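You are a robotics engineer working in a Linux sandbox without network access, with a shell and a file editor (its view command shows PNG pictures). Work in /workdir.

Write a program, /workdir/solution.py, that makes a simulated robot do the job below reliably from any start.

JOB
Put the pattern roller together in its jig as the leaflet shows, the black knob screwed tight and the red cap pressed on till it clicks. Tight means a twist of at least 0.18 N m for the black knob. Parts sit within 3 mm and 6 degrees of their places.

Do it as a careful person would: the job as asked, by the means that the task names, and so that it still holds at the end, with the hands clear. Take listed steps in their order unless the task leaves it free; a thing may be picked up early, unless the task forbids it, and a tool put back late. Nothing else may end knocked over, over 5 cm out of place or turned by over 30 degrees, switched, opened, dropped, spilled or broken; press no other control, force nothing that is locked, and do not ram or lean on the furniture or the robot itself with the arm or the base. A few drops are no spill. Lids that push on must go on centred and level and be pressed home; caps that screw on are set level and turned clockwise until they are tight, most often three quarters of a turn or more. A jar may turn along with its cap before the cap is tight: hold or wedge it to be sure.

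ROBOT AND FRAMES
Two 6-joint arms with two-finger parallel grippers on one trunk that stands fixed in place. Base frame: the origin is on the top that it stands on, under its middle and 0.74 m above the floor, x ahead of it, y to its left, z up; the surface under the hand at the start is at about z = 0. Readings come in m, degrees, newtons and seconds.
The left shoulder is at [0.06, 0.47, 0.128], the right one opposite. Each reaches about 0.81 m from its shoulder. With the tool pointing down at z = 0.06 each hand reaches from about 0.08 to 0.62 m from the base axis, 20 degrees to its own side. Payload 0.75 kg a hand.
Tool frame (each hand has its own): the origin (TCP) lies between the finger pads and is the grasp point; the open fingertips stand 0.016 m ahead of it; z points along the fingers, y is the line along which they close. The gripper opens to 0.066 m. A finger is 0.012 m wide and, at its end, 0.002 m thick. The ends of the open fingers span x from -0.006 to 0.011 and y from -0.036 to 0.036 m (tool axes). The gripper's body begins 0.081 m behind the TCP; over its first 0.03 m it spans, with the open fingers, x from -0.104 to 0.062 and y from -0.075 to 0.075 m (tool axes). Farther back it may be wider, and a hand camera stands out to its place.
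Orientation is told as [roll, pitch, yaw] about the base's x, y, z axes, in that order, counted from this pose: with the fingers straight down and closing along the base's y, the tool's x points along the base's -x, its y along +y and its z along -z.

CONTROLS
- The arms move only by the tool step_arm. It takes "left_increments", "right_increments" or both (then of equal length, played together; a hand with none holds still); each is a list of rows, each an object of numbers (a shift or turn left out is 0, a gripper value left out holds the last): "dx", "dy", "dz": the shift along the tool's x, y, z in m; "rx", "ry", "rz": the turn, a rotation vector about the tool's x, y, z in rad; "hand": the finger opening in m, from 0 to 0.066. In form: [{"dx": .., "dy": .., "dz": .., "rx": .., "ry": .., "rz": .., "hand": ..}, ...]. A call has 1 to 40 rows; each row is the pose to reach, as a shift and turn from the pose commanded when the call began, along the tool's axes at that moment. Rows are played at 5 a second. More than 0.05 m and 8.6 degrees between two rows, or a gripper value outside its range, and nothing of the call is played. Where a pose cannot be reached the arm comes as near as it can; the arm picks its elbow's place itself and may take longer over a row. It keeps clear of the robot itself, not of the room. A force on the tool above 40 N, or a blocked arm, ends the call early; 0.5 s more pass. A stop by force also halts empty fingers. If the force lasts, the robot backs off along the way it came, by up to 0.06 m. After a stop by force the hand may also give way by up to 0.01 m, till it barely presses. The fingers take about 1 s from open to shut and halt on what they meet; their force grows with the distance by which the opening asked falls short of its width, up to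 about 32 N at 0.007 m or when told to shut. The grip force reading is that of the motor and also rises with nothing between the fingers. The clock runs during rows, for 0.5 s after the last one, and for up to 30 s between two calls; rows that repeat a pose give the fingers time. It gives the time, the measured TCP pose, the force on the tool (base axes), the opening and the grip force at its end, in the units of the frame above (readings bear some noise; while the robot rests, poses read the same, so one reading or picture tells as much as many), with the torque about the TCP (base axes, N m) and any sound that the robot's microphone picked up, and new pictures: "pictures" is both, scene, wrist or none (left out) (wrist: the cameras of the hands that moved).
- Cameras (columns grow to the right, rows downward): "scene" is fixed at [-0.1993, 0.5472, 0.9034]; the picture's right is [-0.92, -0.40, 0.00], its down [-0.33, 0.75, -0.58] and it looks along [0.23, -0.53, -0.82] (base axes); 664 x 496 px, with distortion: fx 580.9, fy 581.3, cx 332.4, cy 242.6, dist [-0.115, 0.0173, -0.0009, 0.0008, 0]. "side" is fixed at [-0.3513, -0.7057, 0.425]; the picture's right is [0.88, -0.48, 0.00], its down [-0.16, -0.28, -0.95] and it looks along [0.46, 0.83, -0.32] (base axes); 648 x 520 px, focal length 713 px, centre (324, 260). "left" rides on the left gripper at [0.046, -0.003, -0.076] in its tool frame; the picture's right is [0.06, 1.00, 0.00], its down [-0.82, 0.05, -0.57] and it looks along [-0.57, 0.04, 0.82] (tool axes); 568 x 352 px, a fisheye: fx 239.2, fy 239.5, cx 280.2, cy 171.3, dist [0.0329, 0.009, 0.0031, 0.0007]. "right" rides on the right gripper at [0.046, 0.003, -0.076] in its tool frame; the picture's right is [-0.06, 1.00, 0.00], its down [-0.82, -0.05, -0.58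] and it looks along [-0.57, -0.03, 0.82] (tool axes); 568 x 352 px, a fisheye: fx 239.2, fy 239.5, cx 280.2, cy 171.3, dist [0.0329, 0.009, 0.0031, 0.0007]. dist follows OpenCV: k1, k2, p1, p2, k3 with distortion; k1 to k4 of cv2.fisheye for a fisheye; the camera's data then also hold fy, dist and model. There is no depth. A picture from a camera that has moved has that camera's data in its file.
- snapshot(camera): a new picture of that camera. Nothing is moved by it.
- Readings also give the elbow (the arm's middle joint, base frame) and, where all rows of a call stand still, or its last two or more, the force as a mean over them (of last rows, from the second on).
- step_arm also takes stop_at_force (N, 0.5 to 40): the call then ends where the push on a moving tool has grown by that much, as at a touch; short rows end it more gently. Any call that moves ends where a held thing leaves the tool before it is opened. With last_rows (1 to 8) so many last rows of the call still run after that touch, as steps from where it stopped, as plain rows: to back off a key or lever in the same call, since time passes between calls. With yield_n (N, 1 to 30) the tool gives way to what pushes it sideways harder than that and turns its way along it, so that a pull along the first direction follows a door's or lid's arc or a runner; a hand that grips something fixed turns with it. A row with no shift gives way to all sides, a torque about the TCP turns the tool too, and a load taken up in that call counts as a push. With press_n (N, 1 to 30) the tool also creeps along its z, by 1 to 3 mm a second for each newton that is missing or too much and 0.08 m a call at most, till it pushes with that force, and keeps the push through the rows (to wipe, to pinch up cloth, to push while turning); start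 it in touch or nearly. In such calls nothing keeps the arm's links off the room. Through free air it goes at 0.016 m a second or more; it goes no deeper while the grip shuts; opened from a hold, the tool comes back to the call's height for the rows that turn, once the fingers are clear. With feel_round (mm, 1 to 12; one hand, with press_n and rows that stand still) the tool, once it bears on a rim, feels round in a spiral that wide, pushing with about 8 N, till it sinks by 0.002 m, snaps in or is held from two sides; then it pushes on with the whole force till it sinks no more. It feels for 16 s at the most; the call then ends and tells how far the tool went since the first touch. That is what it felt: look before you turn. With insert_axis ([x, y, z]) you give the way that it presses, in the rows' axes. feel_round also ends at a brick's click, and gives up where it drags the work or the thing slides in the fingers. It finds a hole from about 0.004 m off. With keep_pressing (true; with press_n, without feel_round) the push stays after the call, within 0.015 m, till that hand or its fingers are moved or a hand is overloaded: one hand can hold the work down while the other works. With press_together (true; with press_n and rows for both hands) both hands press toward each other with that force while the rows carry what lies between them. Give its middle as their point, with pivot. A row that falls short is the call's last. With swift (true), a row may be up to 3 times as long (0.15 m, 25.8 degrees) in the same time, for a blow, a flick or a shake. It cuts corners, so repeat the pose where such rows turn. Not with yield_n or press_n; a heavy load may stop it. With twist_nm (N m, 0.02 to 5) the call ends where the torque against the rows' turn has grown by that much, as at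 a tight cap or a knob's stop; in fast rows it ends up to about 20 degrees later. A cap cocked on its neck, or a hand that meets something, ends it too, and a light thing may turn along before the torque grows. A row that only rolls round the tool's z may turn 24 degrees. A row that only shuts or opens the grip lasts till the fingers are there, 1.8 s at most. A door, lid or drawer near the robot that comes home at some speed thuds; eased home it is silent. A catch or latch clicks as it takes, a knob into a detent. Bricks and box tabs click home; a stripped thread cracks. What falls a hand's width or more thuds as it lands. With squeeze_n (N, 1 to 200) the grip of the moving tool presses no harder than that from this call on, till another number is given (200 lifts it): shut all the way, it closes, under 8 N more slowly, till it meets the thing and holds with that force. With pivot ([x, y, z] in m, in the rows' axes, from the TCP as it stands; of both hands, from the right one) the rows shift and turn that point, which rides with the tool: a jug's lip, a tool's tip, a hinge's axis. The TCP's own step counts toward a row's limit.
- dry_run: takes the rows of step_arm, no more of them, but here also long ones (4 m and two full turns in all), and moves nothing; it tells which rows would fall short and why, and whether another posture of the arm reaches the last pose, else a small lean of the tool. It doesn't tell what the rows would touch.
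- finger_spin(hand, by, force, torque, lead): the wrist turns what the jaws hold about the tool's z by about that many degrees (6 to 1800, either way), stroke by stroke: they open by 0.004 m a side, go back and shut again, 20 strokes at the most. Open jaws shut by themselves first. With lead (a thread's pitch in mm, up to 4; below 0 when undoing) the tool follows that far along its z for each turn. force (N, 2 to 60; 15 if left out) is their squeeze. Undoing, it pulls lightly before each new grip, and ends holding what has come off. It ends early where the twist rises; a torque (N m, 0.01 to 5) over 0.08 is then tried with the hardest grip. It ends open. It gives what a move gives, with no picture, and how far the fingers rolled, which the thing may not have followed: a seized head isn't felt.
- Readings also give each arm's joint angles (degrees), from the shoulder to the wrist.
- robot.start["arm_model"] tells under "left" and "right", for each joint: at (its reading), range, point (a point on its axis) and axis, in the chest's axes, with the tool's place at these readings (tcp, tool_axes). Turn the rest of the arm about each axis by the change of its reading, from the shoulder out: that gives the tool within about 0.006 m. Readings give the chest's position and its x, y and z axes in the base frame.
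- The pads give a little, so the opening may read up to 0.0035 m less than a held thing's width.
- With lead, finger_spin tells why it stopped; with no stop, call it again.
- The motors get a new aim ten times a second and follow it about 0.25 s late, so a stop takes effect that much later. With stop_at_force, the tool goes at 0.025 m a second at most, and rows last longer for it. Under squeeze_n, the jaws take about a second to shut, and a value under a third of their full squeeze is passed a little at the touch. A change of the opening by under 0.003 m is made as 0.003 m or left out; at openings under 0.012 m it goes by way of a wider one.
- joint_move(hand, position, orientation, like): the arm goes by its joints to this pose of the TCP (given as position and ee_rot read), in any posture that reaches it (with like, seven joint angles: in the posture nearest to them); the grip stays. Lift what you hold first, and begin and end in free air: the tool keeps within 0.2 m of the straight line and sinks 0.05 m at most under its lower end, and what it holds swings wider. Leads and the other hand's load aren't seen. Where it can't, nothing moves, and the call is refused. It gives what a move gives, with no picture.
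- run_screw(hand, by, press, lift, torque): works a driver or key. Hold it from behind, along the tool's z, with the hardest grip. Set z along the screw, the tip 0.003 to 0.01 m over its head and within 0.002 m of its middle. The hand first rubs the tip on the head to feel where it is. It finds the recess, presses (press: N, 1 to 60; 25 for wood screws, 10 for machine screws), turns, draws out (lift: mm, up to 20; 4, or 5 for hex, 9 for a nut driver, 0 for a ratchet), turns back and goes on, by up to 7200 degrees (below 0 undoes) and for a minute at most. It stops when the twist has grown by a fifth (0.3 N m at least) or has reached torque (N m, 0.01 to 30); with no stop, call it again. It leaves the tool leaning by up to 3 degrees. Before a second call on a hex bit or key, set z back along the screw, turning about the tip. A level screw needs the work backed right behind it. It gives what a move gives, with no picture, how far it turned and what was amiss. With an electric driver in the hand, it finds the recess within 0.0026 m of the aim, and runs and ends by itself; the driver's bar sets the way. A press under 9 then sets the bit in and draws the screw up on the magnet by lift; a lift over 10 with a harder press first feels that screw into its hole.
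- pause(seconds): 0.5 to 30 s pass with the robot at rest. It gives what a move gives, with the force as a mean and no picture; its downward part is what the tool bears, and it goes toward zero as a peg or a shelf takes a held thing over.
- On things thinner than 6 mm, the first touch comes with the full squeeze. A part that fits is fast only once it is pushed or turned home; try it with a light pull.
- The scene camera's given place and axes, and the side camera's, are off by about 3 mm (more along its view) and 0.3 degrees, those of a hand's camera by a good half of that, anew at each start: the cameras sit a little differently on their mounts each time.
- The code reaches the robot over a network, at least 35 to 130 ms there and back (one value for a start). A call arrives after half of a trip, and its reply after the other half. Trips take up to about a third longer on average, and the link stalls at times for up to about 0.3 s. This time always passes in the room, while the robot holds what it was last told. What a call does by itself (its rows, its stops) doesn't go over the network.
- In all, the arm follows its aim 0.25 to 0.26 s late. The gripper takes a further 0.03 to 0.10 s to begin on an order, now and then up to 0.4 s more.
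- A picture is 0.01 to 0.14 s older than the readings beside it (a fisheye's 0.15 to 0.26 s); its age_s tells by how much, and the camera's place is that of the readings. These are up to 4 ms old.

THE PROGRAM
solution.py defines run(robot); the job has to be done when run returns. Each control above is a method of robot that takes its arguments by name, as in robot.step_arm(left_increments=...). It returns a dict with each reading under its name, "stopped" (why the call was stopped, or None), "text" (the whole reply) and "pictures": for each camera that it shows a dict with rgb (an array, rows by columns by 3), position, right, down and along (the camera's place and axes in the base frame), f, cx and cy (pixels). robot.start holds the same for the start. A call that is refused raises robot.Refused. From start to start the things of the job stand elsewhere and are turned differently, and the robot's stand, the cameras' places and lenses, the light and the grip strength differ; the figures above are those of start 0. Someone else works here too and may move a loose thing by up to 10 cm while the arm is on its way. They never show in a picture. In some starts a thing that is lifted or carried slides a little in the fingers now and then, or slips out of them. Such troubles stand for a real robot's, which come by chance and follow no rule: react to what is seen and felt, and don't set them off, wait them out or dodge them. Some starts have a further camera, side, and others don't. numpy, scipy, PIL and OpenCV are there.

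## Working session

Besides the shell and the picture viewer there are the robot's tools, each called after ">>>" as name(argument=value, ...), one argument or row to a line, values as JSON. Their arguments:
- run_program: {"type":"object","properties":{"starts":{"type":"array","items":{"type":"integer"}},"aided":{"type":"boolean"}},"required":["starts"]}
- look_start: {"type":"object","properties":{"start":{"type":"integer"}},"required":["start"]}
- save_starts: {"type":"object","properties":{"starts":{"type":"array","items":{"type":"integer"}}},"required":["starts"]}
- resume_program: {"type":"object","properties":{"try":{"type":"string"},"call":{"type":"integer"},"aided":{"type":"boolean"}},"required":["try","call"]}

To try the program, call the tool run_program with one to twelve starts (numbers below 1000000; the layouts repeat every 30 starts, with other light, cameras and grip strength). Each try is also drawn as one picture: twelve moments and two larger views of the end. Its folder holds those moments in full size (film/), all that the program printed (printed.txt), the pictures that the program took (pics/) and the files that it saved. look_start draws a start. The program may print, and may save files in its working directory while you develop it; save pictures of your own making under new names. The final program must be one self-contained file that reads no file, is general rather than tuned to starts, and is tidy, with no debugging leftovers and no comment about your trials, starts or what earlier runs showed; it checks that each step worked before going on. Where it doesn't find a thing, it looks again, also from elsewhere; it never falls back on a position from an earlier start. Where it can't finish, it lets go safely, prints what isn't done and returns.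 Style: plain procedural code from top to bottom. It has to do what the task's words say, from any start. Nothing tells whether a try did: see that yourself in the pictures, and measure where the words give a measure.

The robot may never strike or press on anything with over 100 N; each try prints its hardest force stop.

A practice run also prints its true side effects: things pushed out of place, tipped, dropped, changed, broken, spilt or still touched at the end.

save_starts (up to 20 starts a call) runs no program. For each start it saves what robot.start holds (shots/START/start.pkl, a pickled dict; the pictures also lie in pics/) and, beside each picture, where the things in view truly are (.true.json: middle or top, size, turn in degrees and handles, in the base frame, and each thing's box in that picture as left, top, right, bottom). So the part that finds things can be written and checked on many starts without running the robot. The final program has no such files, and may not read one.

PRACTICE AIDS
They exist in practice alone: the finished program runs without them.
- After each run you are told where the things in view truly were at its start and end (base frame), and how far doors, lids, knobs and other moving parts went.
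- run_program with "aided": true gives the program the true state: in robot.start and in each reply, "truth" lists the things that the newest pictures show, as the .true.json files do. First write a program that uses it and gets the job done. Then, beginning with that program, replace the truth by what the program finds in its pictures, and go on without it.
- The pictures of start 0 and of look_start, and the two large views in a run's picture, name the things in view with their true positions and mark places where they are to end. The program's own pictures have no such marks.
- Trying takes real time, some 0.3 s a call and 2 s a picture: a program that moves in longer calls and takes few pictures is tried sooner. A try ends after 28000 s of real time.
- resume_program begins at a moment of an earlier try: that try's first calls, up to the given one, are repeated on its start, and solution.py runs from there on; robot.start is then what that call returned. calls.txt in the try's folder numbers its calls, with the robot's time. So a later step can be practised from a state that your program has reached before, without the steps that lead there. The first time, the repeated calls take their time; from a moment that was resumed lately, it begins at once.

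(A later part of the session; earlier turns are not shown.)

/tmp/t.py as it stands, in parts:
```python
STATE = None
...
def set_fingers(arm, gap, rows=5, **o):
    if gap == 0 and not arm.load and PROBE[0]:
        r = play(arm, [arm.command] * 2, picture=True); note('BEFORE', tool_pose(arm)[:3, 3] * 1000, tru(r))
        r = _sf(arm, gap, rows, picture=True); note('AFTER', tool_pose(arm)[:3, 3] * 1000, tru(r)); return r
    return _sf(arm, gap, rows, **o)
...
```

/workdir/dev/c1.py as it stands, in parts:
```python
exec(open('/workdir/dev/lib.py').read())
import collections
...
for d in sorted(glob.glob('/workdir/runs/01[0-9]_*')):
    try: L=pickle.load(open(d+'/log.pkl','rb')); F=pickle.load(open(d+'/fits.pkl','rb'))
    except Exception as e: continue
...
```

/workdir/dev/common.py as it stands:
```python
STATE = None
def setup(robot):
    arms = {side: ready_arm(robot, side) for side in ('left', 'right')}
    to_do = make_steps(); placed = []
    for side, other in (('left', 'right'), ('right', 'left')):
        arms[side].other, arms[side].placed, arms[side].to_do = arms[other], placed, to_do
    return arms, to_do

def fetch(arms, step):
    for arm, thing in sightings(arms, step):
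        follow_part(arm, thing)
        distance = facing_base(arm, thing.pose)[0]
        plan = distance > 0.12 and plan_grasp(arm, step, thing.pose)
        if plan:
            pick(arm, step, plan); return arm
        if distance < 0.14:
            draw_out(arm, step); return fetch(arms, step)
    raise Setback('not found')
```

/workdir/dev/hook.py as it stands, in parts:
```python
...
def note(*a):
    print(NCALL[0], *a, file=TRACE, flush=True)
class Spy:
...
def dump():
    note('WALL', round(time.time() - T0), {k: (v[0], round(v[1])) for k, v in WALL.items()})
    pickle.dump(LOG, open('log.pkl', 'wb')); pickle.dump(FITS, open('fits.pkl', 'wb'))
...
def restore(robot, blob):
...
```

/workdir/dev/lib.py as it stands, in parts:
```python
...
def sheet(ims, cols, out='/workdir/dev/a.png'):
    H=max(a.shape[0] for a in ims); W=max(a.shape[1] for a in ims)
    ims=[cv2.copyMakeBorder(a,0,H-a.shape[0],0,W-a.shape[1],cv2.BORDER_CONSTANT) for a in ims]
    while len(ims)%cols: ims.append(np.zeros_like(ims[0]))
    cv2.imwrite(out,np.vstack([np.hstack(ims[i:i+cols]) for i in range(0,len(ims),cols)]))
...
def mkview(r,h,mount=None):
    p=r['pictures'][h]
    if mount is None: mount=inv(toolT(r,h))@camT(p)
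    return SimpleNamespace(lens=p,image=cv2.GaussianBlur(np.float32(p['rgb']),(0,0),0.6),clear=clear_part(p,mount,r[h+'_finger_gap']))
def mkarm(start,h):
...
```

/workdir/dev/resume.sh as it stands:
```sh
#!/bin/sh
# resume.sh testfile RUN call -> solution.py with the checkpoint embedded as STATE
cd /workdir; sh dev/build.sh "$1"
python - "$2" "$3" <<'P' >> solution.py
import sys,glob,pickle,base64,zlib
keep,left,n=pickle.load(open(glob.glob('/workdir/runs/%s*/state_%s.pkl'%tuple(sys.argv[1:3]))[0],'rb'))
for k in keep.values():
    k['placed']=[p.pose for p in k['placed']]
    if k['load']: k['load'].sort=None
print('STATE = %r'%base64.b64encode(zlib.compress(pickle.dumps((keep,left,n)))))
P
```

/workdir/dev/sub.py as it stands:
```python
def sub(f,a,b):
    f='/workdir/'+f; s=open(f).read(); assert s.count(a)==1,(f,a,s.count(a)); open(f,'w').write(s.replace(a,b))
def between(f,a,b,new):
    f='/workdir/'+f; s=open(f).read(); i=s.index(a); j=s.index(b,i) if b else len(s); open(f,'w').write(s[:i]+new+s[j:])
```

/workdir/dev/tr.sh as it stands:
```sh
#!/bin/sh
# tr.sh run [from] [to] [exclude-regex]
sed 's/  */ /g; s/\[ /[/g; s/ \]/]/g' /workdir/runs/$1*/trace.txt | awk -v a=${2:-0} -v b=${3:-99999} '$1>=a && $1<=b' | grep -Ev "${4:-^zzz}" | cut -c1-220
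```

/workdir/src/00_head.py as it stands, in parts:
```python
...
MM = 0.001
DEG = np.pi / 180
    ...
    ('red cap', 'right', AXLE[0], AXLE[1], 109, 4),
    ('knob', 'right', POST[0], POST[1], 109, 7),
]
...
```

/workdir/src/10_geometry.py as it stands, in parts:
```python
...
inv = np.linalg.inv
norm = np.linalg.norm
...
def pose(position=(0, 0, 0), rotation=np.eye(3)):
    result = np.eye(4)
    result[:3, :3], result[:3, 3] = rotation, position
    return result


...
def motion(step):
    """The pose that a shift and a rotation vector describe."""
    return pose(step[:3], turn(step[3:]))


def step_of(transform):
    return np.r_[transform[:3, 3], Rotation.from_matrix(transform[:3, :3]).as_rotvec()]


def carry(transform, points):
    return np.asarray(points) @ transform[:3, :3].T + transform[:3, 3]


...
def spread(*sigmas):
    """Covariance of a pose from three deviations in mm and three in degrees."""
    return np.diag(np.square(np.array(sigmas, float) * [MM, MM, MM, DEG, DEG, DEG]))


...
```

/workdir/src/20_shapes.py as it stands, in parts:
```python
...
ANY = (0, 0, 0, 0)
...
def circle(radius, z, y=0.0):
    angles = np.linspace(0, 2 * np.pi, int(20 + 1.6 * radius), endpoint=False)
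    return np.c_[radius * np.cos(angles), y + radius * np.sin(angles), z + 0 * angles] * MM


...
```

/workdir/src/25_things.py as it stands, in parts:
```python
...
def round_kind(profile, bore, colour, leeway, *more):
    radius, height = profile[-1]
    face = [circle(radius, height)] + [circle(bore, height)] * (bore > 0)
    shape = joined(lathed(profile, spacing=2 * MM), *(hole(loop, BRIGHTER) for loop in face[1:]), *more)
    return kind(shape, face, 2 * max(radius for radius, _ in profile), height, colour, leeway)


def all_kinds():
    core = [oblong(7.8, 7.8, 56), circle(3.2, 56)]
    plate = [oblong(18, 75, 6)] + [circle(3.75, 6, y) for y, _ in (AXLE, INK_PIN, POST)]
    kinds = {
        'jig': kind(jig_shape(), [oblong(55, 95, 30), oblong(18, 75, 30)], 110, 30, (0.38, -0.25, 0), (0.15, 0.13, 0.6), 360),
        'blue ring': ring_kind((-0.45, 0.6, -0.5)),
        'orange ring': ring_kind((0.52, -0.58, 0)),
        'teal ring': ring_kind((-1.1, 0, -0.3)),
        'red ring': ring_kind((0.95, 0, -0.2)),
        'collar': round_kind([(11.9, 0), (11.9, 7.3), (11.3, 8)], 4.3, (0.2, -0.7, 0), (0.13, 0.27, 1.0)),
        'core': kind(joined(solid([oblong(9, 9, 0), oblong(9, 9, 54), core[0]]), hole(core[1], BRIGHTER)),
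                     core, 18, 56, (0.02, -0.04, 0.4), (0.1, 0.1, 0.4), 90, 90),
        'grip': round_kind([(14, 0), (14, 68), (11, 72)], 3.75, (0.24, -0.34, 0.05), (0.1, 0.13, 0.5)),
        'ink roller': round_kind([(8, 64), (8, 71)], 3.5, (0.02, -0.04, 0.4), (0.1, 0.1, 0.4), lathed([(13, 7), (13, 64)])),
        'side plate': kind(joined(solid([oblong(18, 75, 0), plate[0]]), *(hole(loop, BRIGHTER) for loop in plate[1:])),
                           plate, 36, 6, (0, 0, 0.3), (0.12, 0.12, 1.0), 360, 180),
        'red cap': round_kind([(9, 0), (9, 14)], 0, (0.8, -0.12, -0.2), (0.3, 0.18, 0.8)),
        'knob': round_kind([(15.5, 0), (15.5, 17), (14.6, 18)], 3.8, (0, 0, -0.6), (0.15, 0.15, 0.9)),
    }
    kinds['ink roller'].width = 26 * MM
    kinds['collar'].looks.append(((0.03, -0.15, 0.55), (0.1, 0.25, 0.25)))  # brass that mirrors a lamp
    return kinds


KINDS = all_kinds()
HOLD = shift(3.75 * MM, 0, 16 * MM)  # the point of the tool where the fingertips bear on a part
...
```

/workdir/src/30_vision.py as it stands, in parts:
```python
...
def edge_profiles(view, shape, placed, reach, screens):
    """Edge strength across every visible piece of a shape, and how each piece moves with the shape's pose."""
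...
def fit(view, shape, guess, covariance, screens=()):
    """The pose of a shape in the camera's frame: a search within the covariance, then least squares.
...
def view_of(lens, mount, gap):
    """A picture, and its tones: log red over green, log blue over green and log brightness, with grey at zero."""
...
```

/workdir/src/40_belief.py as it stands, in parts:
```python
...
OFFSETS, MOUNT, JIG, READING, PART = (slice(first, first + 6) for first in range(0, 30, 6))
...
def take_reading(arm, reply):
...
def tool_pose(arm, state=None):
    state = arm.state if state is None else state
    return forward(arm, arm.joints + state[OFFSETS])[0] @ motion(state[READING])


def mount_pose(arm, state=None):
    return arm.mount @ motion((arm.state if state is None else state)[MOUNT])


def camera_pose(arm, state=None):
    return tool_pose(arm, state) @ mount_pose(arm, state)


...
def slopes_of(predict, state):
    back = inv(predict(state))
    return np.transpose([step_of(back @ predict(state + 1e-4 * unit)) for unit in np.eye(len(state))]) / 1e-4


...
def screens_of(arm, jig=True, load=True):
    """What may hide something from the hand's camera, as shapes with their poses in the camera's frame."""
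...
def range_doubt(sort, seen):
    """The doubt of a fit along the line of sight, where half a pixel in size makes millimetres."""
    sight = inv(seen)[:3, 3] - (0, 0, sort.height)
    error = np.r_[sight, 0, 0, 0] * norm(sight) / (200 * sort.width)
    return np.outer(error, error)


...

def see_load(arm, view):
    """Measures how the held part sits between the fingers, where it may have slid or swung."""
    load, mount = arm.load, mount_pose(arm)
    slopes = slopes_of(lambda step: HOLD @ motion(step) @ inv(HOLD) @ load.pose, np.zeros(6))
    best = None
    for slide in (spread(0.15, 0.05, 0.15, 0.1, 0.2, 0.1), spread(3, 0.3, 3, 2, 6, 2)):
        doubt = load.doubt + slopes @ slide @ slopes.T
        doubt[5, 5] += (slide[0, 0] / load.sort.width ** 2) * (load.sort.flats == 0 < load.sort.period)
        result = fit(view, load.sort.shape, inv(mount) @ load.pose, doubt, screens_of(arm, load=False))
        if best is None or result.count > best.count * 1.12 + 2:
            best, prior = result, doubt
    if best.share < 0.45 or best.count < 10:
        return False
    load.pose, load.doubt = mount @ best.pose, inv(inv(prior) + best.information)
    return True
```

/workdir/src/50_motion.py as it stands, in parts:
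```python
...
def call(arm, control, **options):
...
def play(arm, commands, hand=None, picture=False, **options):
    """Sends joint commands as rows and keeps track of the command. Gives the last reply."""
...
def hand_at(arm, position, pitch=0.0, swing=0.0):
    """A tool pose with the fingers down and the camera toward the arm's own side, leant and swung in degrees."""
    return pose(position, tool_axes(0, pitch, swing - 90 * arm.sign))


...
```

```bash
cd /workdir && sh dev/tr.sh 020 0 999 'mv r F|mv l F' | cut -c1-230; python dev/ov.py 020 3 1.8 365:x 366:x 367:x
```

```text
356 survey [('knob', [85, -237, 9], 0.94)]
357 dry every row is in reach
357 plan {'pitch': 0.0, 'swing': 0.0, 'gap': 0.043, 'yaw': -0.017}
358 part True 0.94/122 [84.9 -237.4 9.1 0. -0.1 0.]
359 part True 0.89/116 [85. -237.1 8.4 -0. -0.1 0.]
363 BEFORE [85. -238. 30.3] [('knob', [0.083, -0.232, 0.017], 88.0, 0), (' cap', [0.126, 0.087, 0.117], 88.0, 0), (' jig', [0.125, 0.03, 0.015], -90.0, 0)]
364 AFTER [84.4 -237.8 30.4] [('knob', [0.083, -0.232, 0.017], 89.0, 0), (' cap', [0.126, 0.087, 0.117], 88.0, 0), (' jig', [0.125, 0.03, 0.015], -90.0, 0)]
365 load True ['0.59/51', '0.70/64'] [-7.1 -0.2 10.2] up [1.6 1.9] yaw -89.6 gap 0.0294
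365 LIFTED [84.4 -238.7 65.9] [('knob', [0.083, -0.233, 0.052], 89.0, 0), (' cap', [0.126, 0.087, 0.117], 88.0, 0), (' jig', [0.125, 0.03, 0.015], -90.0, 0)]
366 load True ['0.70/64', '0.71/65'] [-7.1 -0.3 10.5] up [1.6 2.] yaw -89.6 gap 0.0294
366 jig True 0.99/78 [125.1 24.4 -0.5 0.1 0.1 0.9]
367 load True ['0.69/63', '0.74/67'] [-7.1 -0.3 10.5] up [1.5 2.] yaw -89.6 gap 0.0294
367 jig True 0.93/74 [125. 24.4 -0.5 0. 0.1 0.9]
373 mv r c [126.9 -36.4 143.] miss [-0.9 -0.1 -0.7] 0.1 F [2.9, 5.7, 0.6] foot [-0.8 -58.1 116.3 -0.1 -0.1 -0.1]
374 mv r c [126.9 -36.4 141.5] miss [-1.1 -0.2 -1.] 0.2 F [-0.5, 3.4, 2.6] foot [-1.1 -58.3 114.5 -0.1 0.1 0.1]
375 mv r c [126.9 -36.4 140.] miss [-0.8 -0. 0.3] 0.2 F [-0.5, 3.0, 4.7] foot [-0.8 -58. 114.3 0. 0.1 0.2]
376 mv r c [126.9 -36.4 138.5] miss [-0.7 -0. 1.8] 0.2 F [-0.4, 2.7, 4.5] foot [-0.7 -58. 114.3 0. 0.1 0.2]
377 mv r c [126.9 -36.4 137.] miss [-0.6 0.3 3.2] 0.1 F [-0.9, 1.8, 7.8] foot [-0.6 -57.7 114.3 0.1 0. 0.]
378 mv r c [126.8 -36.4 135.5] miss [0.7 1.7 2.8] 0.7 F [-0.9, 3.4, 3.5] foot [0.8 -56. 112.4 0.6 -0.2 -0.]
379 mv r c [126.8 -36.4 134.] miss [0.7 1.8 4.3] 0.7 F [0.8, 4.7, 8.8] foot [0.8 -55.9 112.4 0.6 -0.2 -0.]
380 SET [127.5 -34.6 138.3] 0.11235958853522808 [('knob', [0.127, -0.029, 0.124], 89.0, 1), (' cap', [0.127, 0.086, 0.117], 88.0, 1), (' jig', [0.125, 0.03, 0.015], -90.0, 0)]
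382 jig True 0.80/87 [124.9 24.3 -0.4 0. 0.1 0.8]
382 UP [('knob', [0.125, -0.029, 0.124], 89.0, 0), (' cap', [0.125, 0.086, 0.117], 88.0, 0), (' jig', [0.125, 0.03, 0.015], -90.0, 0)]
384 CHECKPOINT t=698.8 wall=293
385 dry every row is in reach
385 DRY -90 every row is in reach
386 dry every row is in reach
386 DRY 90 every row is in reach
387 dry every row is in reach
387 DRY 150 every row is in reach
390 TURN 0 lag 0.4 [0.21, -0.09, 0.09] [0.3, -2.9, 0.4] 0.0306 [125.9 -34.2 131.6] 
391 TURN 0 lag 0.4 [0.03, -0.04, 0.11] [-0.6, -0.1, 2.0] 0.0306 [125.4 -34.4 131.5] 
392 TURN 0 lag 0.5 [-0.04, 0.01, 0.13] [-0.1, 1.6, 2.8] 0.0306 [125. -34. 131.4] [('knob', [0.126, -0.029, 0.124], -31.0, 0), (' cap', [0.126, 0.086, 0.117], 88.0, 0), (' jig', [0.125, 0.03, 0.015], -90.0, 0)]
396 TURN 1 lag 0.3 [0.17, 0.08, 0.12] [-0.7, -1.2, 0.8] 0.0294 [126.1 -34.3 130.9] 
397 TURN 1 lag 0.4 [0.1, 0.18, 0.13] [0.7, 2.0, 2.3] 0.0294 [125.5 -34.3 130.5] 
398 TURN 1 lag 0.2 [0.32, 0.15, 0.08] [-1.3, -0.7, 0.7] 0.0294 [124.6 -33.9 130.5] [('knob', [0.125, -0.029, 0.123], -151.0, 0), (' cap', [0.125, 0.086, 0.117], 88.0, 0), (' jig', [0.125, 0.029, 0.015], -90.0, 0)]
402 TURN 2 lag 0.3 [-0.05, 0.11, 0.09] [0.1, 1.0, 3.2] 0.0304 [126.2 -34.1 130.5] 
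403 TURN 2 lag 0.5 [0.01, -0.05, 0.12] [0.0, 0.9, 1.9] 0.0304 [125.7 -34.2 130.5] 
404 TURN 2 lag 0.5 [0.22, 0.02, 0.09] [-1.0, -1.8, -0.4] 0.0304 [125.1 -33.8 130.3] [('knob', [0.126, -0.029, 0.123], 91.0, 0), (' cap', [0.126, 0.086, 0.117], 88.0, 0), (' jig', [0.125, 0.029, 0.015], -90.0, 0)]
408 TURN 3 lag 0.3 [0.19, 0.06, 0.1] [-0.1, -0.8, 0.3] 0.0308 [126.1 -33.8 129.8] 
409 TURN 3 lag 0.7 [0.0, 0.01, 0.11] [0.4, 2.3, 2.1] 0.0308 [125.8 -33.8 129.6] 
410 TURN 3 lag 0.2 [0.35, 0.13, 0.07] [-0.8, -1.4, 0.6] 0.0308 [125.3 -33.5 129.8] [('knob', [0.125, -0.029, 0.123], -29.0, 0), (' cap', [0.125, 0.086, 0.117], 88.0, 0), (' jig', [0.125, 0.029, 0.015], -90.0, 0)]
414 TURN 4 lag 0.3 [0.15, 0.12, 0.1] [-1.5, -0.1, 0.6] 0.0294 [126.6 -34.1 129.4] 
415 TURN 4 lag 0.7 [0.26, -0.04, 0.11] [-1.3, -0.1, 0.3] 0.0294 [125.9 -34.2 129.4] 
416 TURN 4 lag 0.4 [0.3, 0.15, 0.06] [-1.2, -2.4, 1.0] 0.0294 [125.3 -33.8 129.3] [('knob', [0.126, -0.029, 0.122], -149.0, 0), (' cap', [0.126, 0.086, 0.117], 88.0, 0), (' jig', [0.125, 0.029, 0.015], -90.0, 0)]
420 TURN 5 lag 0.6 [-0.07, 0.03, 0.08] [0.1, 1.3, 1.2] 0.0301 [126.5 -34.5 129.5] 
421 TURN 5 lag 0.5 [0.18, 0.12, 0.05] [-1.1, -2.8, -0.2] 0.0301 [125.5 -34.3 129.5] 
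422 TURN 5 lag 0.2 [0.27, 0.19, 0.06] [-0.8, -1.2, -0.2] 0.0301 [125. -33.8 129.4] [('knob', [0.126, -0.029, 0.122], 91.0, 0), (' cap', [0.126, 0.086, 0.117], 88.0, 0), (' jig', [0.125, 0.029, 0.015], -90.0, 0)]
426 TURN 6 lag 0.4 [0.03, 0.1, 0.09] [-1.0, -2.9, -1.1] 0.0306 [126.3 -34.2 129.5] 
427 TURN 6 lag 0.5 [0.06, 0.16, 0.12] [-0.6, -0.9, 0.3] 0.0306 [125.3 -34.2 129.2] 
428 TURN 6 lag 0.4 [0.21, 0.25, 0.09] [-1.6, -0.3, -1.2] 0.0306 [124.7 -33.4 129.6] [('knob', [0.126, -0.028, 0.122], -29.0, 0), (' cap', [0.126, 0.087, 0.117], 88.0, 0), (' jig', [0.125, 0.029, 0.015], -90.0, 0)]
432 TURN 7 lag 0.8 [-0.01, 0.15, 0.11] [-0.7, -1.5, 0.1] 0.0294 [126.8 -34.6 128.9] 
433 TURN 7 lag 0.3 [0.1, 0.17, 0.07] [-1.3, -0.8, -1.2] 0.0294 [125.4 -34.1 129.1] 
434 TURN 7 lag 0.8 [0.28, 0.12, 0.06] [-1.5, -2.2, -1.3] 0.0294 [124.5 -33.6 129.1] [('knob', [0.126, -0.028, 0.121], -149.0, 0), (' cap', [0.125, 0.087, 0.117], 88.0, 0), (' jig', [0.125, 0.029, 0.015], -90.0, 0)]
438 TURN 8 lag 0.2 [0.08, -0.04, 0.07] [-0.2, 0.7, 0.3] 0.0304 [126.4 -33.8 129.] 
439 TURN 8 lag 0.4 [0.05, 0.0, 0.1] [-0.9, -0.8, -0.2] 0.0301 [125.8 -33.9 128.9] 
440 TURN 8 lag 0.7 [0.11, 0.05, 0.12] [0.4, 0.5, 0.2] 0.0301 [125.2 -33.5 128.8] [('knob', [0.126, -0.029, 0.121], 92.0, 0), (' cap', [0.126, 0.086, 0.117], 88.0, 0), (' jig', [0.125, 0.029, 0.015], -90.0, 0)]
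442 WALL 570 {'step_armP': (19, 105), 'dry_run': (4, 1), 'step_arm': (64, 241)}
```

```bash
cd /workdir; cat > dev/c2.py <<'E'
exec(open('/workdir/dev/lib.py').read())
def held(run,i,name,pitch,depth,xoff=0,S=5):
    d=glob.glob('/workdir/runs/'+run+'*')[0]; L=pickle.load(open(d+'/log.pkl','rb')); r=L[i][2]; h=list(r['pictures'])[0]
    keep=pickle.load(open(sorted(glob.glob(d+'/state_*'))[0],'rb'))[0][h]; mount=keep['mount']@motion(keep['state'][MOUNT])
    v=view_of(r['pictures'][h],mount,r[h+'_finger_gap']); arm=SimpleNamespace(sign=1 if h=='left' else -1)
    tool=hand_at(arm,(0,0,0),pitch,0); tool[:3,3]=np.array((0,0,depth*MM+4*MM*abs(np.sin(pitch*DEG))))-carry(tool,HOLD[:3,3]+(xoff*MM,0,0))
    seen=inv(mount)@inv(tool); e=edge_profiles(v,KINDS[name].shape,seen,3,[])
    im=np.clip(255*(v.lens['rgb'][:,:,::-1]/255.)**0.55,0,255).astype(np.uint8); im=cv2.resize(im,None,fx=S,fy=S,interpolation=cv2.INTER_CUBIC)
    for q in e.pixels: cv2.circle(im,(int(((q[0]+.5)*S-.5)*16),int(((q[1]+.5)*S-.5)*16)),20,(0,255,0),-1,cv2.LINE_AA,4)
    c=(e.pixels.max(0)+e.pixels.min(0))/2*S; x,y=int(c[0])-230,int(c[1])-240
    return im[y:y+480,x:x+460]
if __name__=='__main__':
  sheet([held('020',364,'knob',0,6.4,-3.75),held('020',365,'knob',0,6.4,-3.75),held('019',326,'red cap',-10,4.3),held('015_start49',18,'collar',0,2.3),held('015_start0',18,'collar',10,2.3),held('018',220,'collar',10,2.3)],3)
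E
python dev/c2.py
```

```text
(no output)
```

View /workdir/dev/a.png

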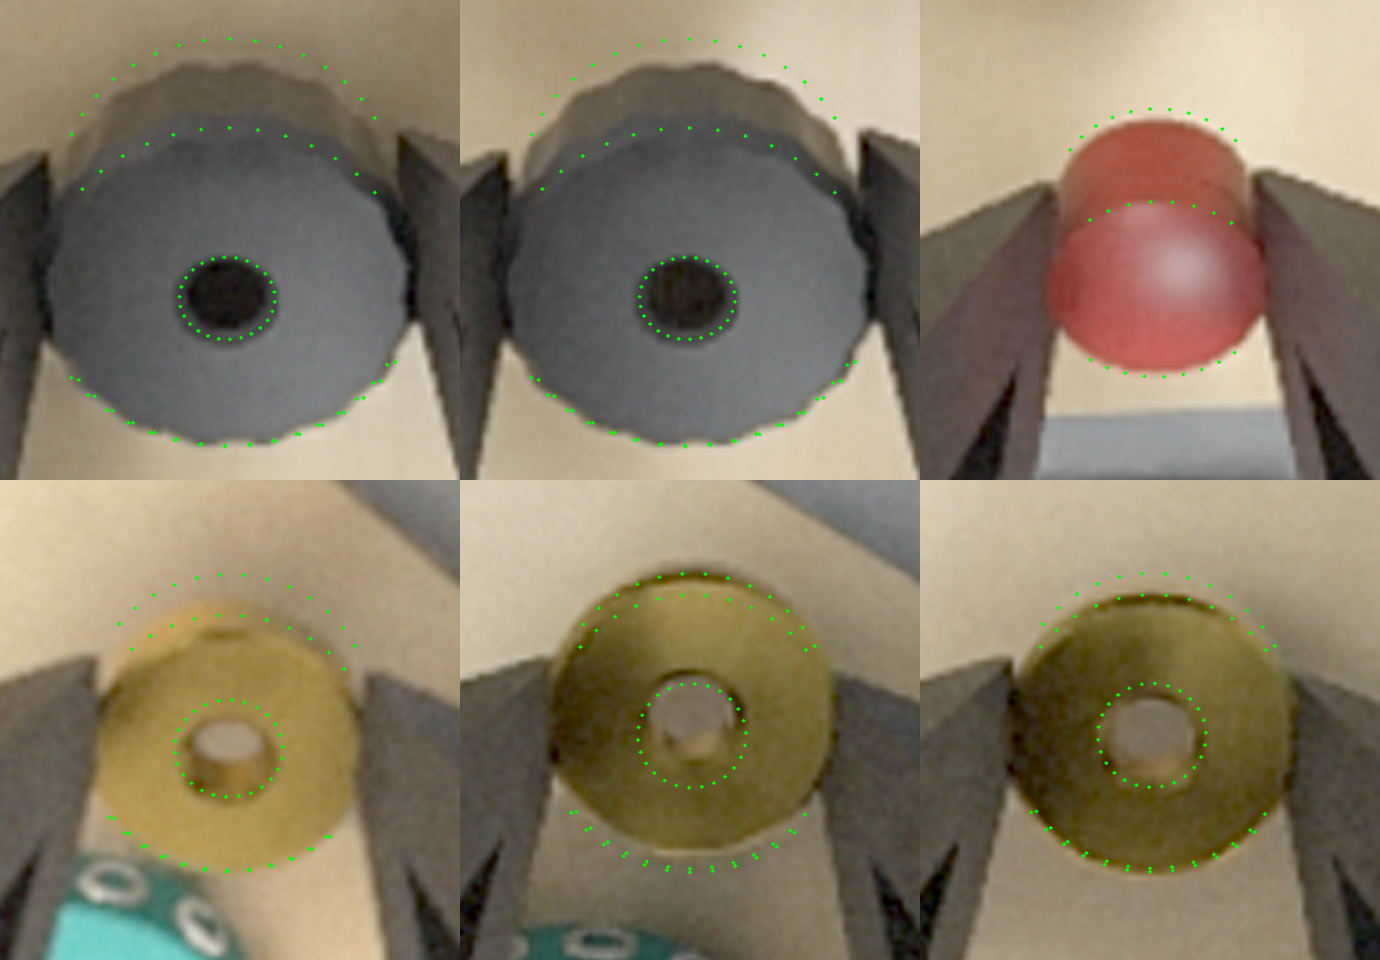

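```bash
cd /workdir && cat > dev/c3.py <<'E'
exec(open('/workdir/dev/lib.py').read())
# most oblique close views of a kind
def views(name,minshare=.75):
    out=[]
    for d in sorted(glob.glob('/workdir/runs/01[3-9]_*')+glob.glob('/workdir/runs/02*')):
        try: L=pickle.load(open(d+'/log.pkl','rb')); F=pickle.load(open(d+'/fits.pkl','rb'))
        except Exception: continue
        best={}
        for f in F:
            if len(f)>5 and f[1]==name and f[4]>minshare and f[3].sum()>20 and L[f[0]][2].get('pictures') and f[3].sum()>best.get(f[0],(0,))[0]: best[f[0]]=(f[3].sum(),f)
        for i,(n,f) in best.items():
            eye=inv(f[5])[:3,3]; out.append((d,i,f,L[i][2],np.degrees(np.arccos(eye[2]/norm(eye))),norm(eye)))
    return out
if __name__=='__main__':
    ims=[]
    L=pickle.load(open('/workdir/runs/019_start0/log.pkl','rb'))
    def crop(r,c,R=42):
        p=list(r['pictures'].values())[0]; im=np.clip(255*(p['rgb'][:,:,::-1]/255.)**0.55,0,255).astype(np.uint8); im=cv2.copyMakeBorder(im,R,R,R,R,0)
        x,y=int(c[0])+R,int(c[1])+R; return cv2.resize(im[y-R:y+R,x-R:x+R],(330,330),interpolation=cv2.INTER_CUBIC)
    for name in ('knob','red cap','collar'):
        V=sorted(views(name),key=lambda v:-np.sin(np.radians(v[4]))/v[5])
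        seen=[]
        for v in V:
            if any(abs(v[4]-a)<1.5 and abs(v[5]-b)<.01 for a,b in seen): continue
            seen.append(v[4:6]); ims.append(crop(v[3],v[2][2].mean(0),int(min(48,5.2/v[5])))); print(name,v[0][-10:],v[1],'%.0f %.3f'%v[4:6])
            if len(seen)==4: break
    sheet(ims,4)
E
python dev/c3.py
```

```text
knob 020_start0 359 21 0.137
knob 019_start0 358 18 0.165
knob 15_start49 48 16 0.273
knob 018_start0 236 9 0.263
red cap 019_start0 328 33 0.112
red cap 019_start0 320 28 0.129
red cap 019_start0 355 25 0.144
red cap 019_start0 319 22 0.157
collar 15_start49 20 25 0.110
collar 15_start49 18 22 0.109
collar 016_start0 190 24 0.121
collar 017_start0 190 22 0.123
```

View /workdir/dev/a.png

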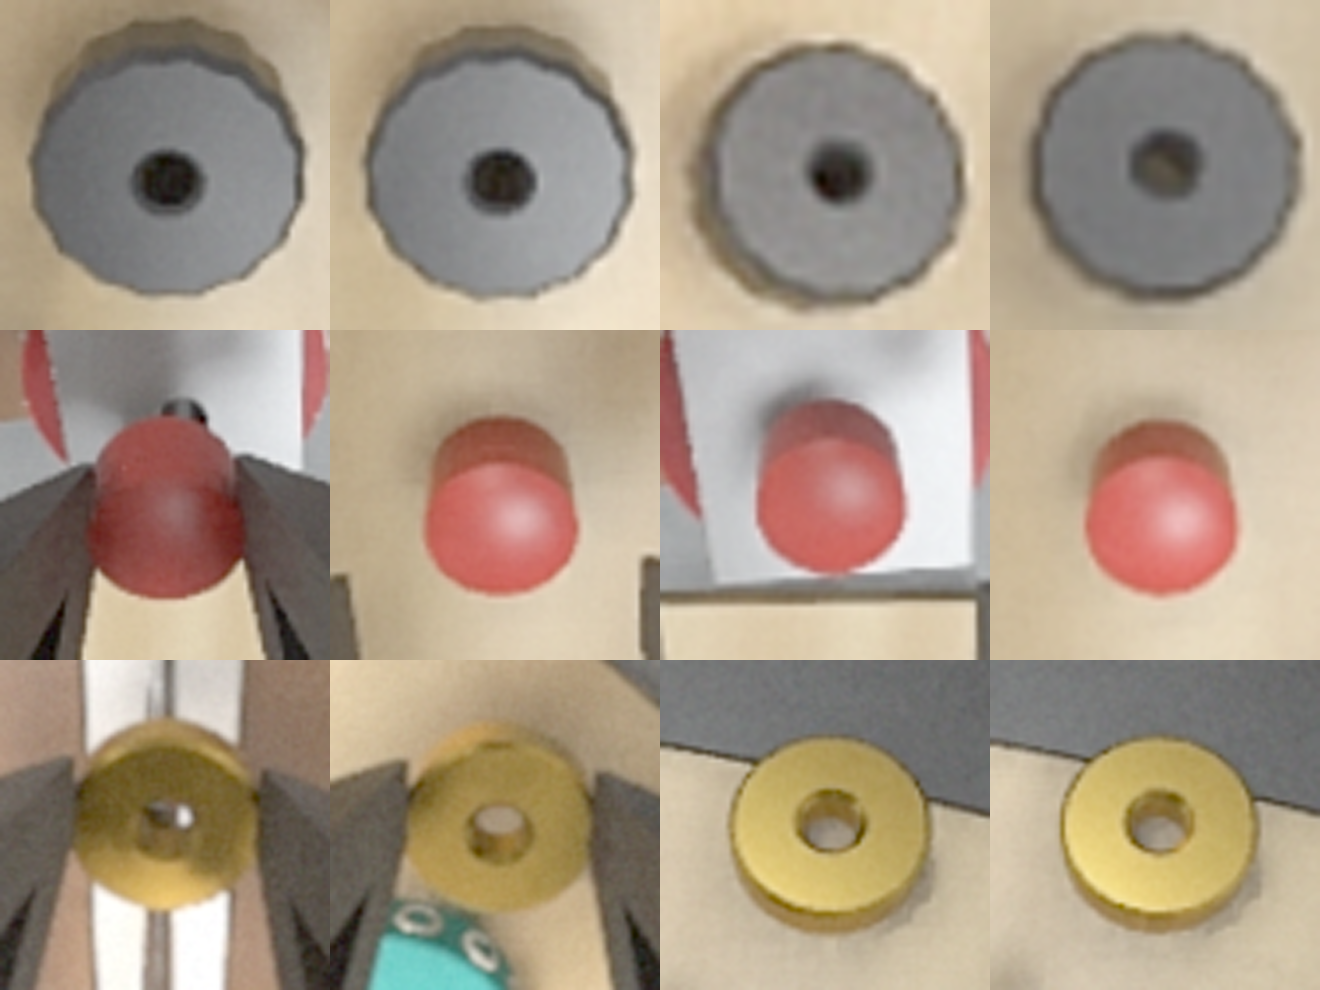

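```bash
cd /workdir && cat > dev/c4.py <<'E'
exec(open('/workdir/dev/c3.py').read().split("if __name__")[0])
from scipy.optimize import minimize
def state_for(d,i,h):
    S=sorted(glob.glob(d+'/state_*'),key=lambda f:abs(int(f.split('_')[-1][:-4])-i))
    if not S: S=['/workdir/runs/015_start0/state_187.pkl']
    return SimpleNamespace(**pickle.load(open(S[0],'rb'))[0][h])
def data(name):
    D=[]
    for d,i,f,r,ang,dist in views(name,.55):
        if '013' in d or dist>.19: continue
        h=list(r['pictures'])[0]; a=state_for(d,i,h); take_reading(a,r); cam=camera_pose(a); w=cam@f[5]
        inhand=r[h+'_finger_force']>10
        if inhand:
            t=mount_pose(a)@f[5]; pitch=np.degrees(np.arcsin(abs(t[0,2]))); pitch=min((0,10,17,24),key=lambda p:abs(p-pitch))
            depth={'collar':2.3,'red cap':4,'knob':6.8}[name]*MM+4*MM*np.sin(pitch*DEG)
            up=t[:3,2]; c=mount_pose(a)[:3,3]; k=((HOLD[:3,3]-depth*up-c)@up)/((t[:3,3]-c)@up)
        elif abs(w[2,3]-.008)<.006: k=(.008-cam[2,3])/(w[2,3]-cam[2,3])
        else: continue
        P=f[5].copy(); P[:3,3]*=k; v=view_of(r['pictures'][h],mount_pose(a),a.gap); D.append((v,P,inhand,d[-10:],i,(1/k-1)*dist*1000))
    return D
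def score(shape,D):
    s=[]
    for v,P,*_ in D:
        f=fit(v,shape,P,spread(.6,.6,.15,.5,.5,.01))
        s.append(np.mean(np.minimum(f.found*2,1)*np.exp(-.5*(f.miss/.6)**2)) if f.count else 0)
    return np.mean(s)
def bias(shape,D):
    return np.array([(norm(fit(v,shape,P,spread(3,3,3,1,1,.01)).pose[:3,3])-norm(P[:3,3]))*1000 for v,P,*_ in D])
M={'collar':(lambda p:round_kind([(p[0],p[1]),(p[0],7.3),(p[2],8)],p[3],ANY,ANY).shape,[11.6,.6,11.1,3.9]),
   'red cap':(lambda p:round_kind([(p[0],p[1]),(p[2],p[3])],0,ANY,ANY).shape,[8.8,.8,8.9,14]),
   'knob':(lambda p:round_kind([(p[0],p[1]),(p[0],p[2]),(p[3],18)],p[4],ANY,ANY).shape,[15.4,5,16.5,14.4,4])}
for name in sys.argv[1:]:
    D=data(name); make,p=M[name]; p=np.array(p,float)
    print(name,len(D),[int(x[2]) for x in D]); print(' old',round(score(KINDS[name].shape,D),3),bias(KINDS[name].shape,D).round(1))
    best=score(make(p),D)
    for stepsize in (.4,.2,.1):
        for it in range(3):
            ch=False
            for k in range(len(p)):
                for sg in (1,-1):
                    q=p.copy(); q[k]+=sg*stepsize*(2 if k==1 else 1)
                    s=score(make(q),D)
                    if s>best+5e-4: best,p,ch=s,q,True; break
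            if not ch: break
    print(' new',p,round(best,3),bias(make(p),D).round(1))
E
(python dev/c4.py collar > /tmp/a.txt &  python dev/c4.py 'red cap' knob > /tmp/b.txt; wait); cat /tmp/a.txt /tmp/b.txt
```

```text
collar 28 [0, 0, 1, 1, 1, 0, 0, 0, 1, 1, 1, 0, 0, 0, 0, 0, 0, 0, 0, 0, 0, 0, 0, 0, 0, 1, 1, 1]
 old 0.684 [-0.3 -0.3  3.6  0.6  0.2  2.3  1.6 -4.3  7.   8.   8.   2.9  1.7  3.3  2.7  1.6 -0.1  0.  -1.1  4.7  0.7  4.1  0.9 -0.3  0.6  3.   0.3  0.7]
red cap 5 [0, 0, 1, 1, 1]
 old 0.595 [3.7 3.9 4.6 4.8 4.5]
 new [ 8.4  0.8  8.6 14.2] 0.861 [-3.1 -1.8 -0.3 -0.  -0.4]
knob 10 [0, 0, 1, 1, 1, 0, 0, 1, 1, 1]
 old 0.555 [0.7 0.7 5.4 5.8 3.3 0.6 0.6 4.1 4.6 3.6]Traceback (most recent call last):
  File "/workdir/dev/c4.py", line 35, in <module>
    best=score(make(p),D)
               ~~~~^^^
  File "/workdir/dev/c4.py", line 29, in <lambda>
    M={'collar':(lambda p:round_kind([(p[0],p[1]),(p[0],7.3),(p[2],8)],p[3],ANY,ANY).shape,[11.6,.6,11.1,3.9]),
                          ~~~~~~~~~~^^^^^^^^^^^^^^^^^^^^^^^^^^^^^^^^^^^^^^^^^^^^^^^^
  File "/workdir/src/25_things.py", line 41, in round_kind
    face = [circle(radius, height)] + [circle(bore, height)] * (bore > 0)
                                      ~~~~~~~~~~~~~~~~~~~~~~~^~~~~~~~~~~~
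TypeError: can't multiply sequence by non-int of type 'numpy.bool'
Traceback (most recent call last):
  File "/workdir/dev/c4.py", line 35, in <module>
    best=score(make(p),D)
               ~~~~^^^
  File "/workdir/dev/c4.py", line 31, in <lambda>
    'knob':(lambda p:round_kind([(p[0],p[1]),(p[0],p[2]),(p[3],18)],p[4],ANY,ANY).shape,[15.4,5,16.5,14.4,4])}
                     ~~~~~~~~~~^^^^^^^^^^^^^^^^^^^^^^^^^^^^^^^^^^^^^^^^^^^^^^^^^^
  File "/workdir/src/25_things.py", line 41, in round_kind
    face = [circle(radius, height)] + [circle(bore, height)] * (bore > 0)
                                      ~~~~~~~~~~~~~~~~~~~~~~~^~~~~~~~~~~~
TypeError: can't multiply sequence by non-int of type 'numpy.bool'
```

```bash
cd /workdir && sed -i 's/,p\[3\],ANY,ANY).shape,\[11.6/,float(p[3]),ANY,ANY).shape,[11.6/; s/,p\[4\],ANY/,float(p[4]),ANY/' dev/c4.py; (python dev/c4.py collar > /tmp/a.txt &  python dev/c4.py knob > /tmp/b.txt; wait); cat /tmp/a.txt /tmp/b.txt
```

```text
collar 28 [0, 0, 1, 1, 1, 0, 0, 0, 1, 1, 1, 0, 0, 0, 0, 0, 0, 0, 0, 0, 0, 0, 0, 0, 0, 1, 1, 1]
 old 0.684 [-0.3 -0.3  3.6  0.6  0.2  2.3  1.6 -4.3  7.   8.   8.   2.9  1.7  3.3  2.7  1.6 -0.1  0.  -1.1  4.7  0.7  4.1  0.9 -0.3  0.6  3.   0.3  0.7]
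 new [11.  -2.8 11.1  4.3] 0.737 [ 0.2 -3.5  0.6 -2.4 -2.5 -0.4 -0.  -7.2  5.3  6.8  6.7 -0.   0.2 -1.2  0.2 -0.2  0.7 -1.2  0.8 -1.2 -0.7 -0.6 -0.7 -5.9 -2.7  0.1 -2.2 -1.9]
knob 10 [0, 0, 1, 1, 1, 0, 0, 1, 1, 1]
 old 0.555 [0.7 0.7 5.4 5.8 3.3 0.6 0.6 4.1 4.6 3.6]
 new [15.7  5.2 15.7 14.   4.1] 0.751 [-0.8 -0.8  0.6  0.9  0.6 -0.9 -0.7 -0.7 -0.3 -0.6]
```

```bash
cd /workdir && cat > /tmp/e1.py <<'E'
exec(open('/workdir/dev/sub.py').read())
sub('src/25_things.py',"[(11.9, 0), (11.9, 7.3), (11.3, 8)], 4.3","[(11.5, 0), (11.6, 7.4), (11.1, 8)], 4.3")
sub('src/25_things.py',"[(9, 0), (9, 14)], 0","[(8.55, 0.8), (8.7, 14.2)], 0")
sub('src/25_things.py',"[(15.5, 0), (15.5, 17), (14.6, 18)], 3.8","[(15.7, 5.2), (15.7, 15.7), (14, 18)], 4.1")
sub('src/00_head.py',"POST[1], 109, 7)","POST[1], 109, 4.5)")
between('src/40_belief.py','def see_load(',None,'''def see_load(arm, view):
    """Measures how the held part sits between the fingers, where it may have slid down or swung."""
    load, mount = arm.load, mount_pose(arm)
    seen = inv(mount) @ load.pose
    own = 5 * range_doubt(load.sort, seen)
    slopes = slopes_of(lambda step: HOLD @ motion(step) @ inv(HOLD) @ load.pose, np.zeros(6))
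    down = np.r_[tool_pose(arm)[2, :3], 0, 0, 0] * 3 * MM
    best = None
    for slide in (spread(0.15, 0.05, 0.15, 0.1, 0.2, 0.1), spread(1, 0.3, 1, 1, 5, 2) + np.outer(down, down)):
        doubt = load.doubt + slopes @ slide @ slopes.T
        doubt[5, 5] += (slide[2, 2] / load.sort.width ** 2) * (load.sort.flats == 0 < load.sort.period)
        result = fit(view, load.sort.shape, seen, doubt + own, screens_of(arm, load=False))
        if best is None or result.count > best.count * 1.12 + 2:
            best, prior = result, doubt
    if best.share < 0.45 or best.count < 10:
        return False
    gain = prior @ inv(prior + own)
    load.pose = load.pose @ motion(gain @ step_of(inv(seen) @ best.pose))
    load.doubt = prior - gain @ (prior + own - inv(inv(prior + own) + best.information)) @ gain.T
    return True
''')
E
python /tmp/e1.py
cat > dev/t10.py <<'E'
def tru(r, names=('black knob', 'roller jig', 'roller frame')):
    t = r.get('truth', []); t = t['things'] if isinstance(t, dict) else t
    return [(x['name'][-4:], x['centre'], x['yaw'], x['tilt']) for x in t if x['name'] in names]
def rolled(arm, angle): return arm.command + np.r_[0, 0, 0, 0, 0, angle * DEG]
def run(robot):
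    robot = Spy(robot)
    try:
        arms, to_do = restore(robot, STATE); arm = arms['right']; note(np.degrees(arm.limits))
        play(arm, [rolled(arm, -20)])
        for stroke in range(18):
            set_fingers(arm, 0, 1)
            r = call(arm, 'step_arm', right_increments=[{'rz': a * DEG} for a in np.linspace(0, 160, 17)[1:]], twist_nm=0.15)
            note('TURN', stroke, r['time_s'], r['stopped'], r['right_torque'], r['right_contact_force'], arm.gap, tool_pose(arm)[:3, 3] * 1000, arm.joints[5] / DEG)
            if r['stopped']: break
            arm.command = rolled(arm, 160)
            set_fingers(arm, 0.042, 1)
            call(arm, 'step_arm', right_increments=[{'rz': -a * DEG} for a in np.linspace(0, 160, 8)[1:]]); arm.command = rolled(arm, -160)
        note(r['text'][-500:])
        for k in range(16):
            r = call(arm, 'step_arm', right_increments=[{'rz': (2 if k < 8 else 4) * DEG}] * 3, pictures='wrist' if k % 3 == 0 else 'none')
            note('MORE', k, r['right_torque'], r['right_contact_force'], '%.1f' % (arm.joints[5] / DEG), r.get('heard'), tru(r) if k % 3 == 0 else '')
    except Setback as e:
        note('SETBACK', e); print('setback', e)
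    finally:
        dump()
E
cat dev/common.py dev/t10.py > /tmp/t.py; sh dev/resume.sh /tmp/t.py 020 384
```

```text
(no output)
```

>>> resume_program(
  try="020_start0",
  call=384,
  aided=true,
)

```text
start 0: the program ran to its end; ended at 841 s after 71 calls; force stops 0; side effects: roller knob is still touched; picture: runs/021_start0/film.png
truly, at the start (base frame, m): blue wave ring middle [0.139, 0.207, 0.015], turned -95.0 degrees; orange diamond ring middle [0.051, 0.3, 0.015], turned -83.0 degrees; teal bubble ring middle [0.146, 0.292, 0.015], turned -71.0 degrees; red zigzag ring middle [0.044, 0.215, 0.015], turned -59.0 degrees; brass collar middle [0.079, 0.359, 0.012], turned 85.0 degrees; brass collar middle [0.129, 0.355, 0.012], turned 85.0 degrees; square core middle [0.145, -0.128, 0.036], turned -92.0 degrees; ink roller middle [0.143, -0.193, 0.044], turned -92.0 degrees; wooden grip middle [0.141, -0.258, 0.044], turned -92.0 degrees; side plate middle [0.019, -0.189, 0.019], turned -92.0 degrees; black knob middle [0.082, -0.231, 0.017], turned 88.0 degrees; red axle cap middle [0.084, -0.151, 0.016], turned 88.0 degrees; pattern roller leaflet middle [0.406, 0.001, 0.133], turned -92.0 degrees; roller frame middle [0.125, 0.03, 0.072], turned -90.0 degrees; roller jig middle [0.125, 0.03, 0.015], turned -90.0 degrees; teal t-shirt middle [0.509, 0.553, 0.03], its own corners (two of the hem, then the upper outer ends) [[0.543, 0.542, 0.002], [0.534, 0.484, 0.002], [0.553, 0.521, 0.023], [0.474, 0.553, 0.002]], the middle of its top edge [0.476, 0.49, 0.003], 21% lying open
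truly, at the end (base frame, m): blue wave ring middle [0.127, 0.084, 0.045], turned -91.0 degrees; orange diamond ring middle [0.127, 0.084, 0.059], turned -91.0 degrees; teal bubble ring middle [0.127, 0.084, 0.073], turned -91.0 degrees; red zigzag ring middle [0.127, 0.084, 0.087], turned -91.0 degrees; ink roller middle [0.126, 0.044, 0.067], turned -94.0 degrees; wooden grip middle [0.125, -0.031, 0.067], turned -94.0 degrees; side plate middle [0.126, 0.027, 0.106], turned -92.0 degrees; black knob middle [0.125, -0.031, 0.118], turned 36.0 degrees; red axle cap middle [0.127, 0.084, 0.117], turned 87.0 degrees; roller frame middle [0.126, 0.027, 0.072], turned -91.0 degrees; roller jig middle [0.126, 0.027, 0.015], turned -91.0 degrees; roller parts board middle [0.082, -0.192, 0.011], turned -92.0 degrees; ring board middle [0.094, 0.274, 0.004], turned -95.0 degrees; pattern roller leaflet middle [0.406, 0.001, 0.133], turned -92.0 degrees; large blue pan middle [0.197, -0.432, 0.008], turned -88.0 degrees; teal t-shirt middle [0.509, 0.553, 0.03], its own corners (two of the hem, then the upper outer ends) [[0.543, 0.542, 0.002], [0.534, 0.484, 0.002], [0.553, 0.521, 0.023], [0.474, 0.553, 0.002]], the middle of its top edge [0.476, 0.49, 0.003], 21% lying open
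```

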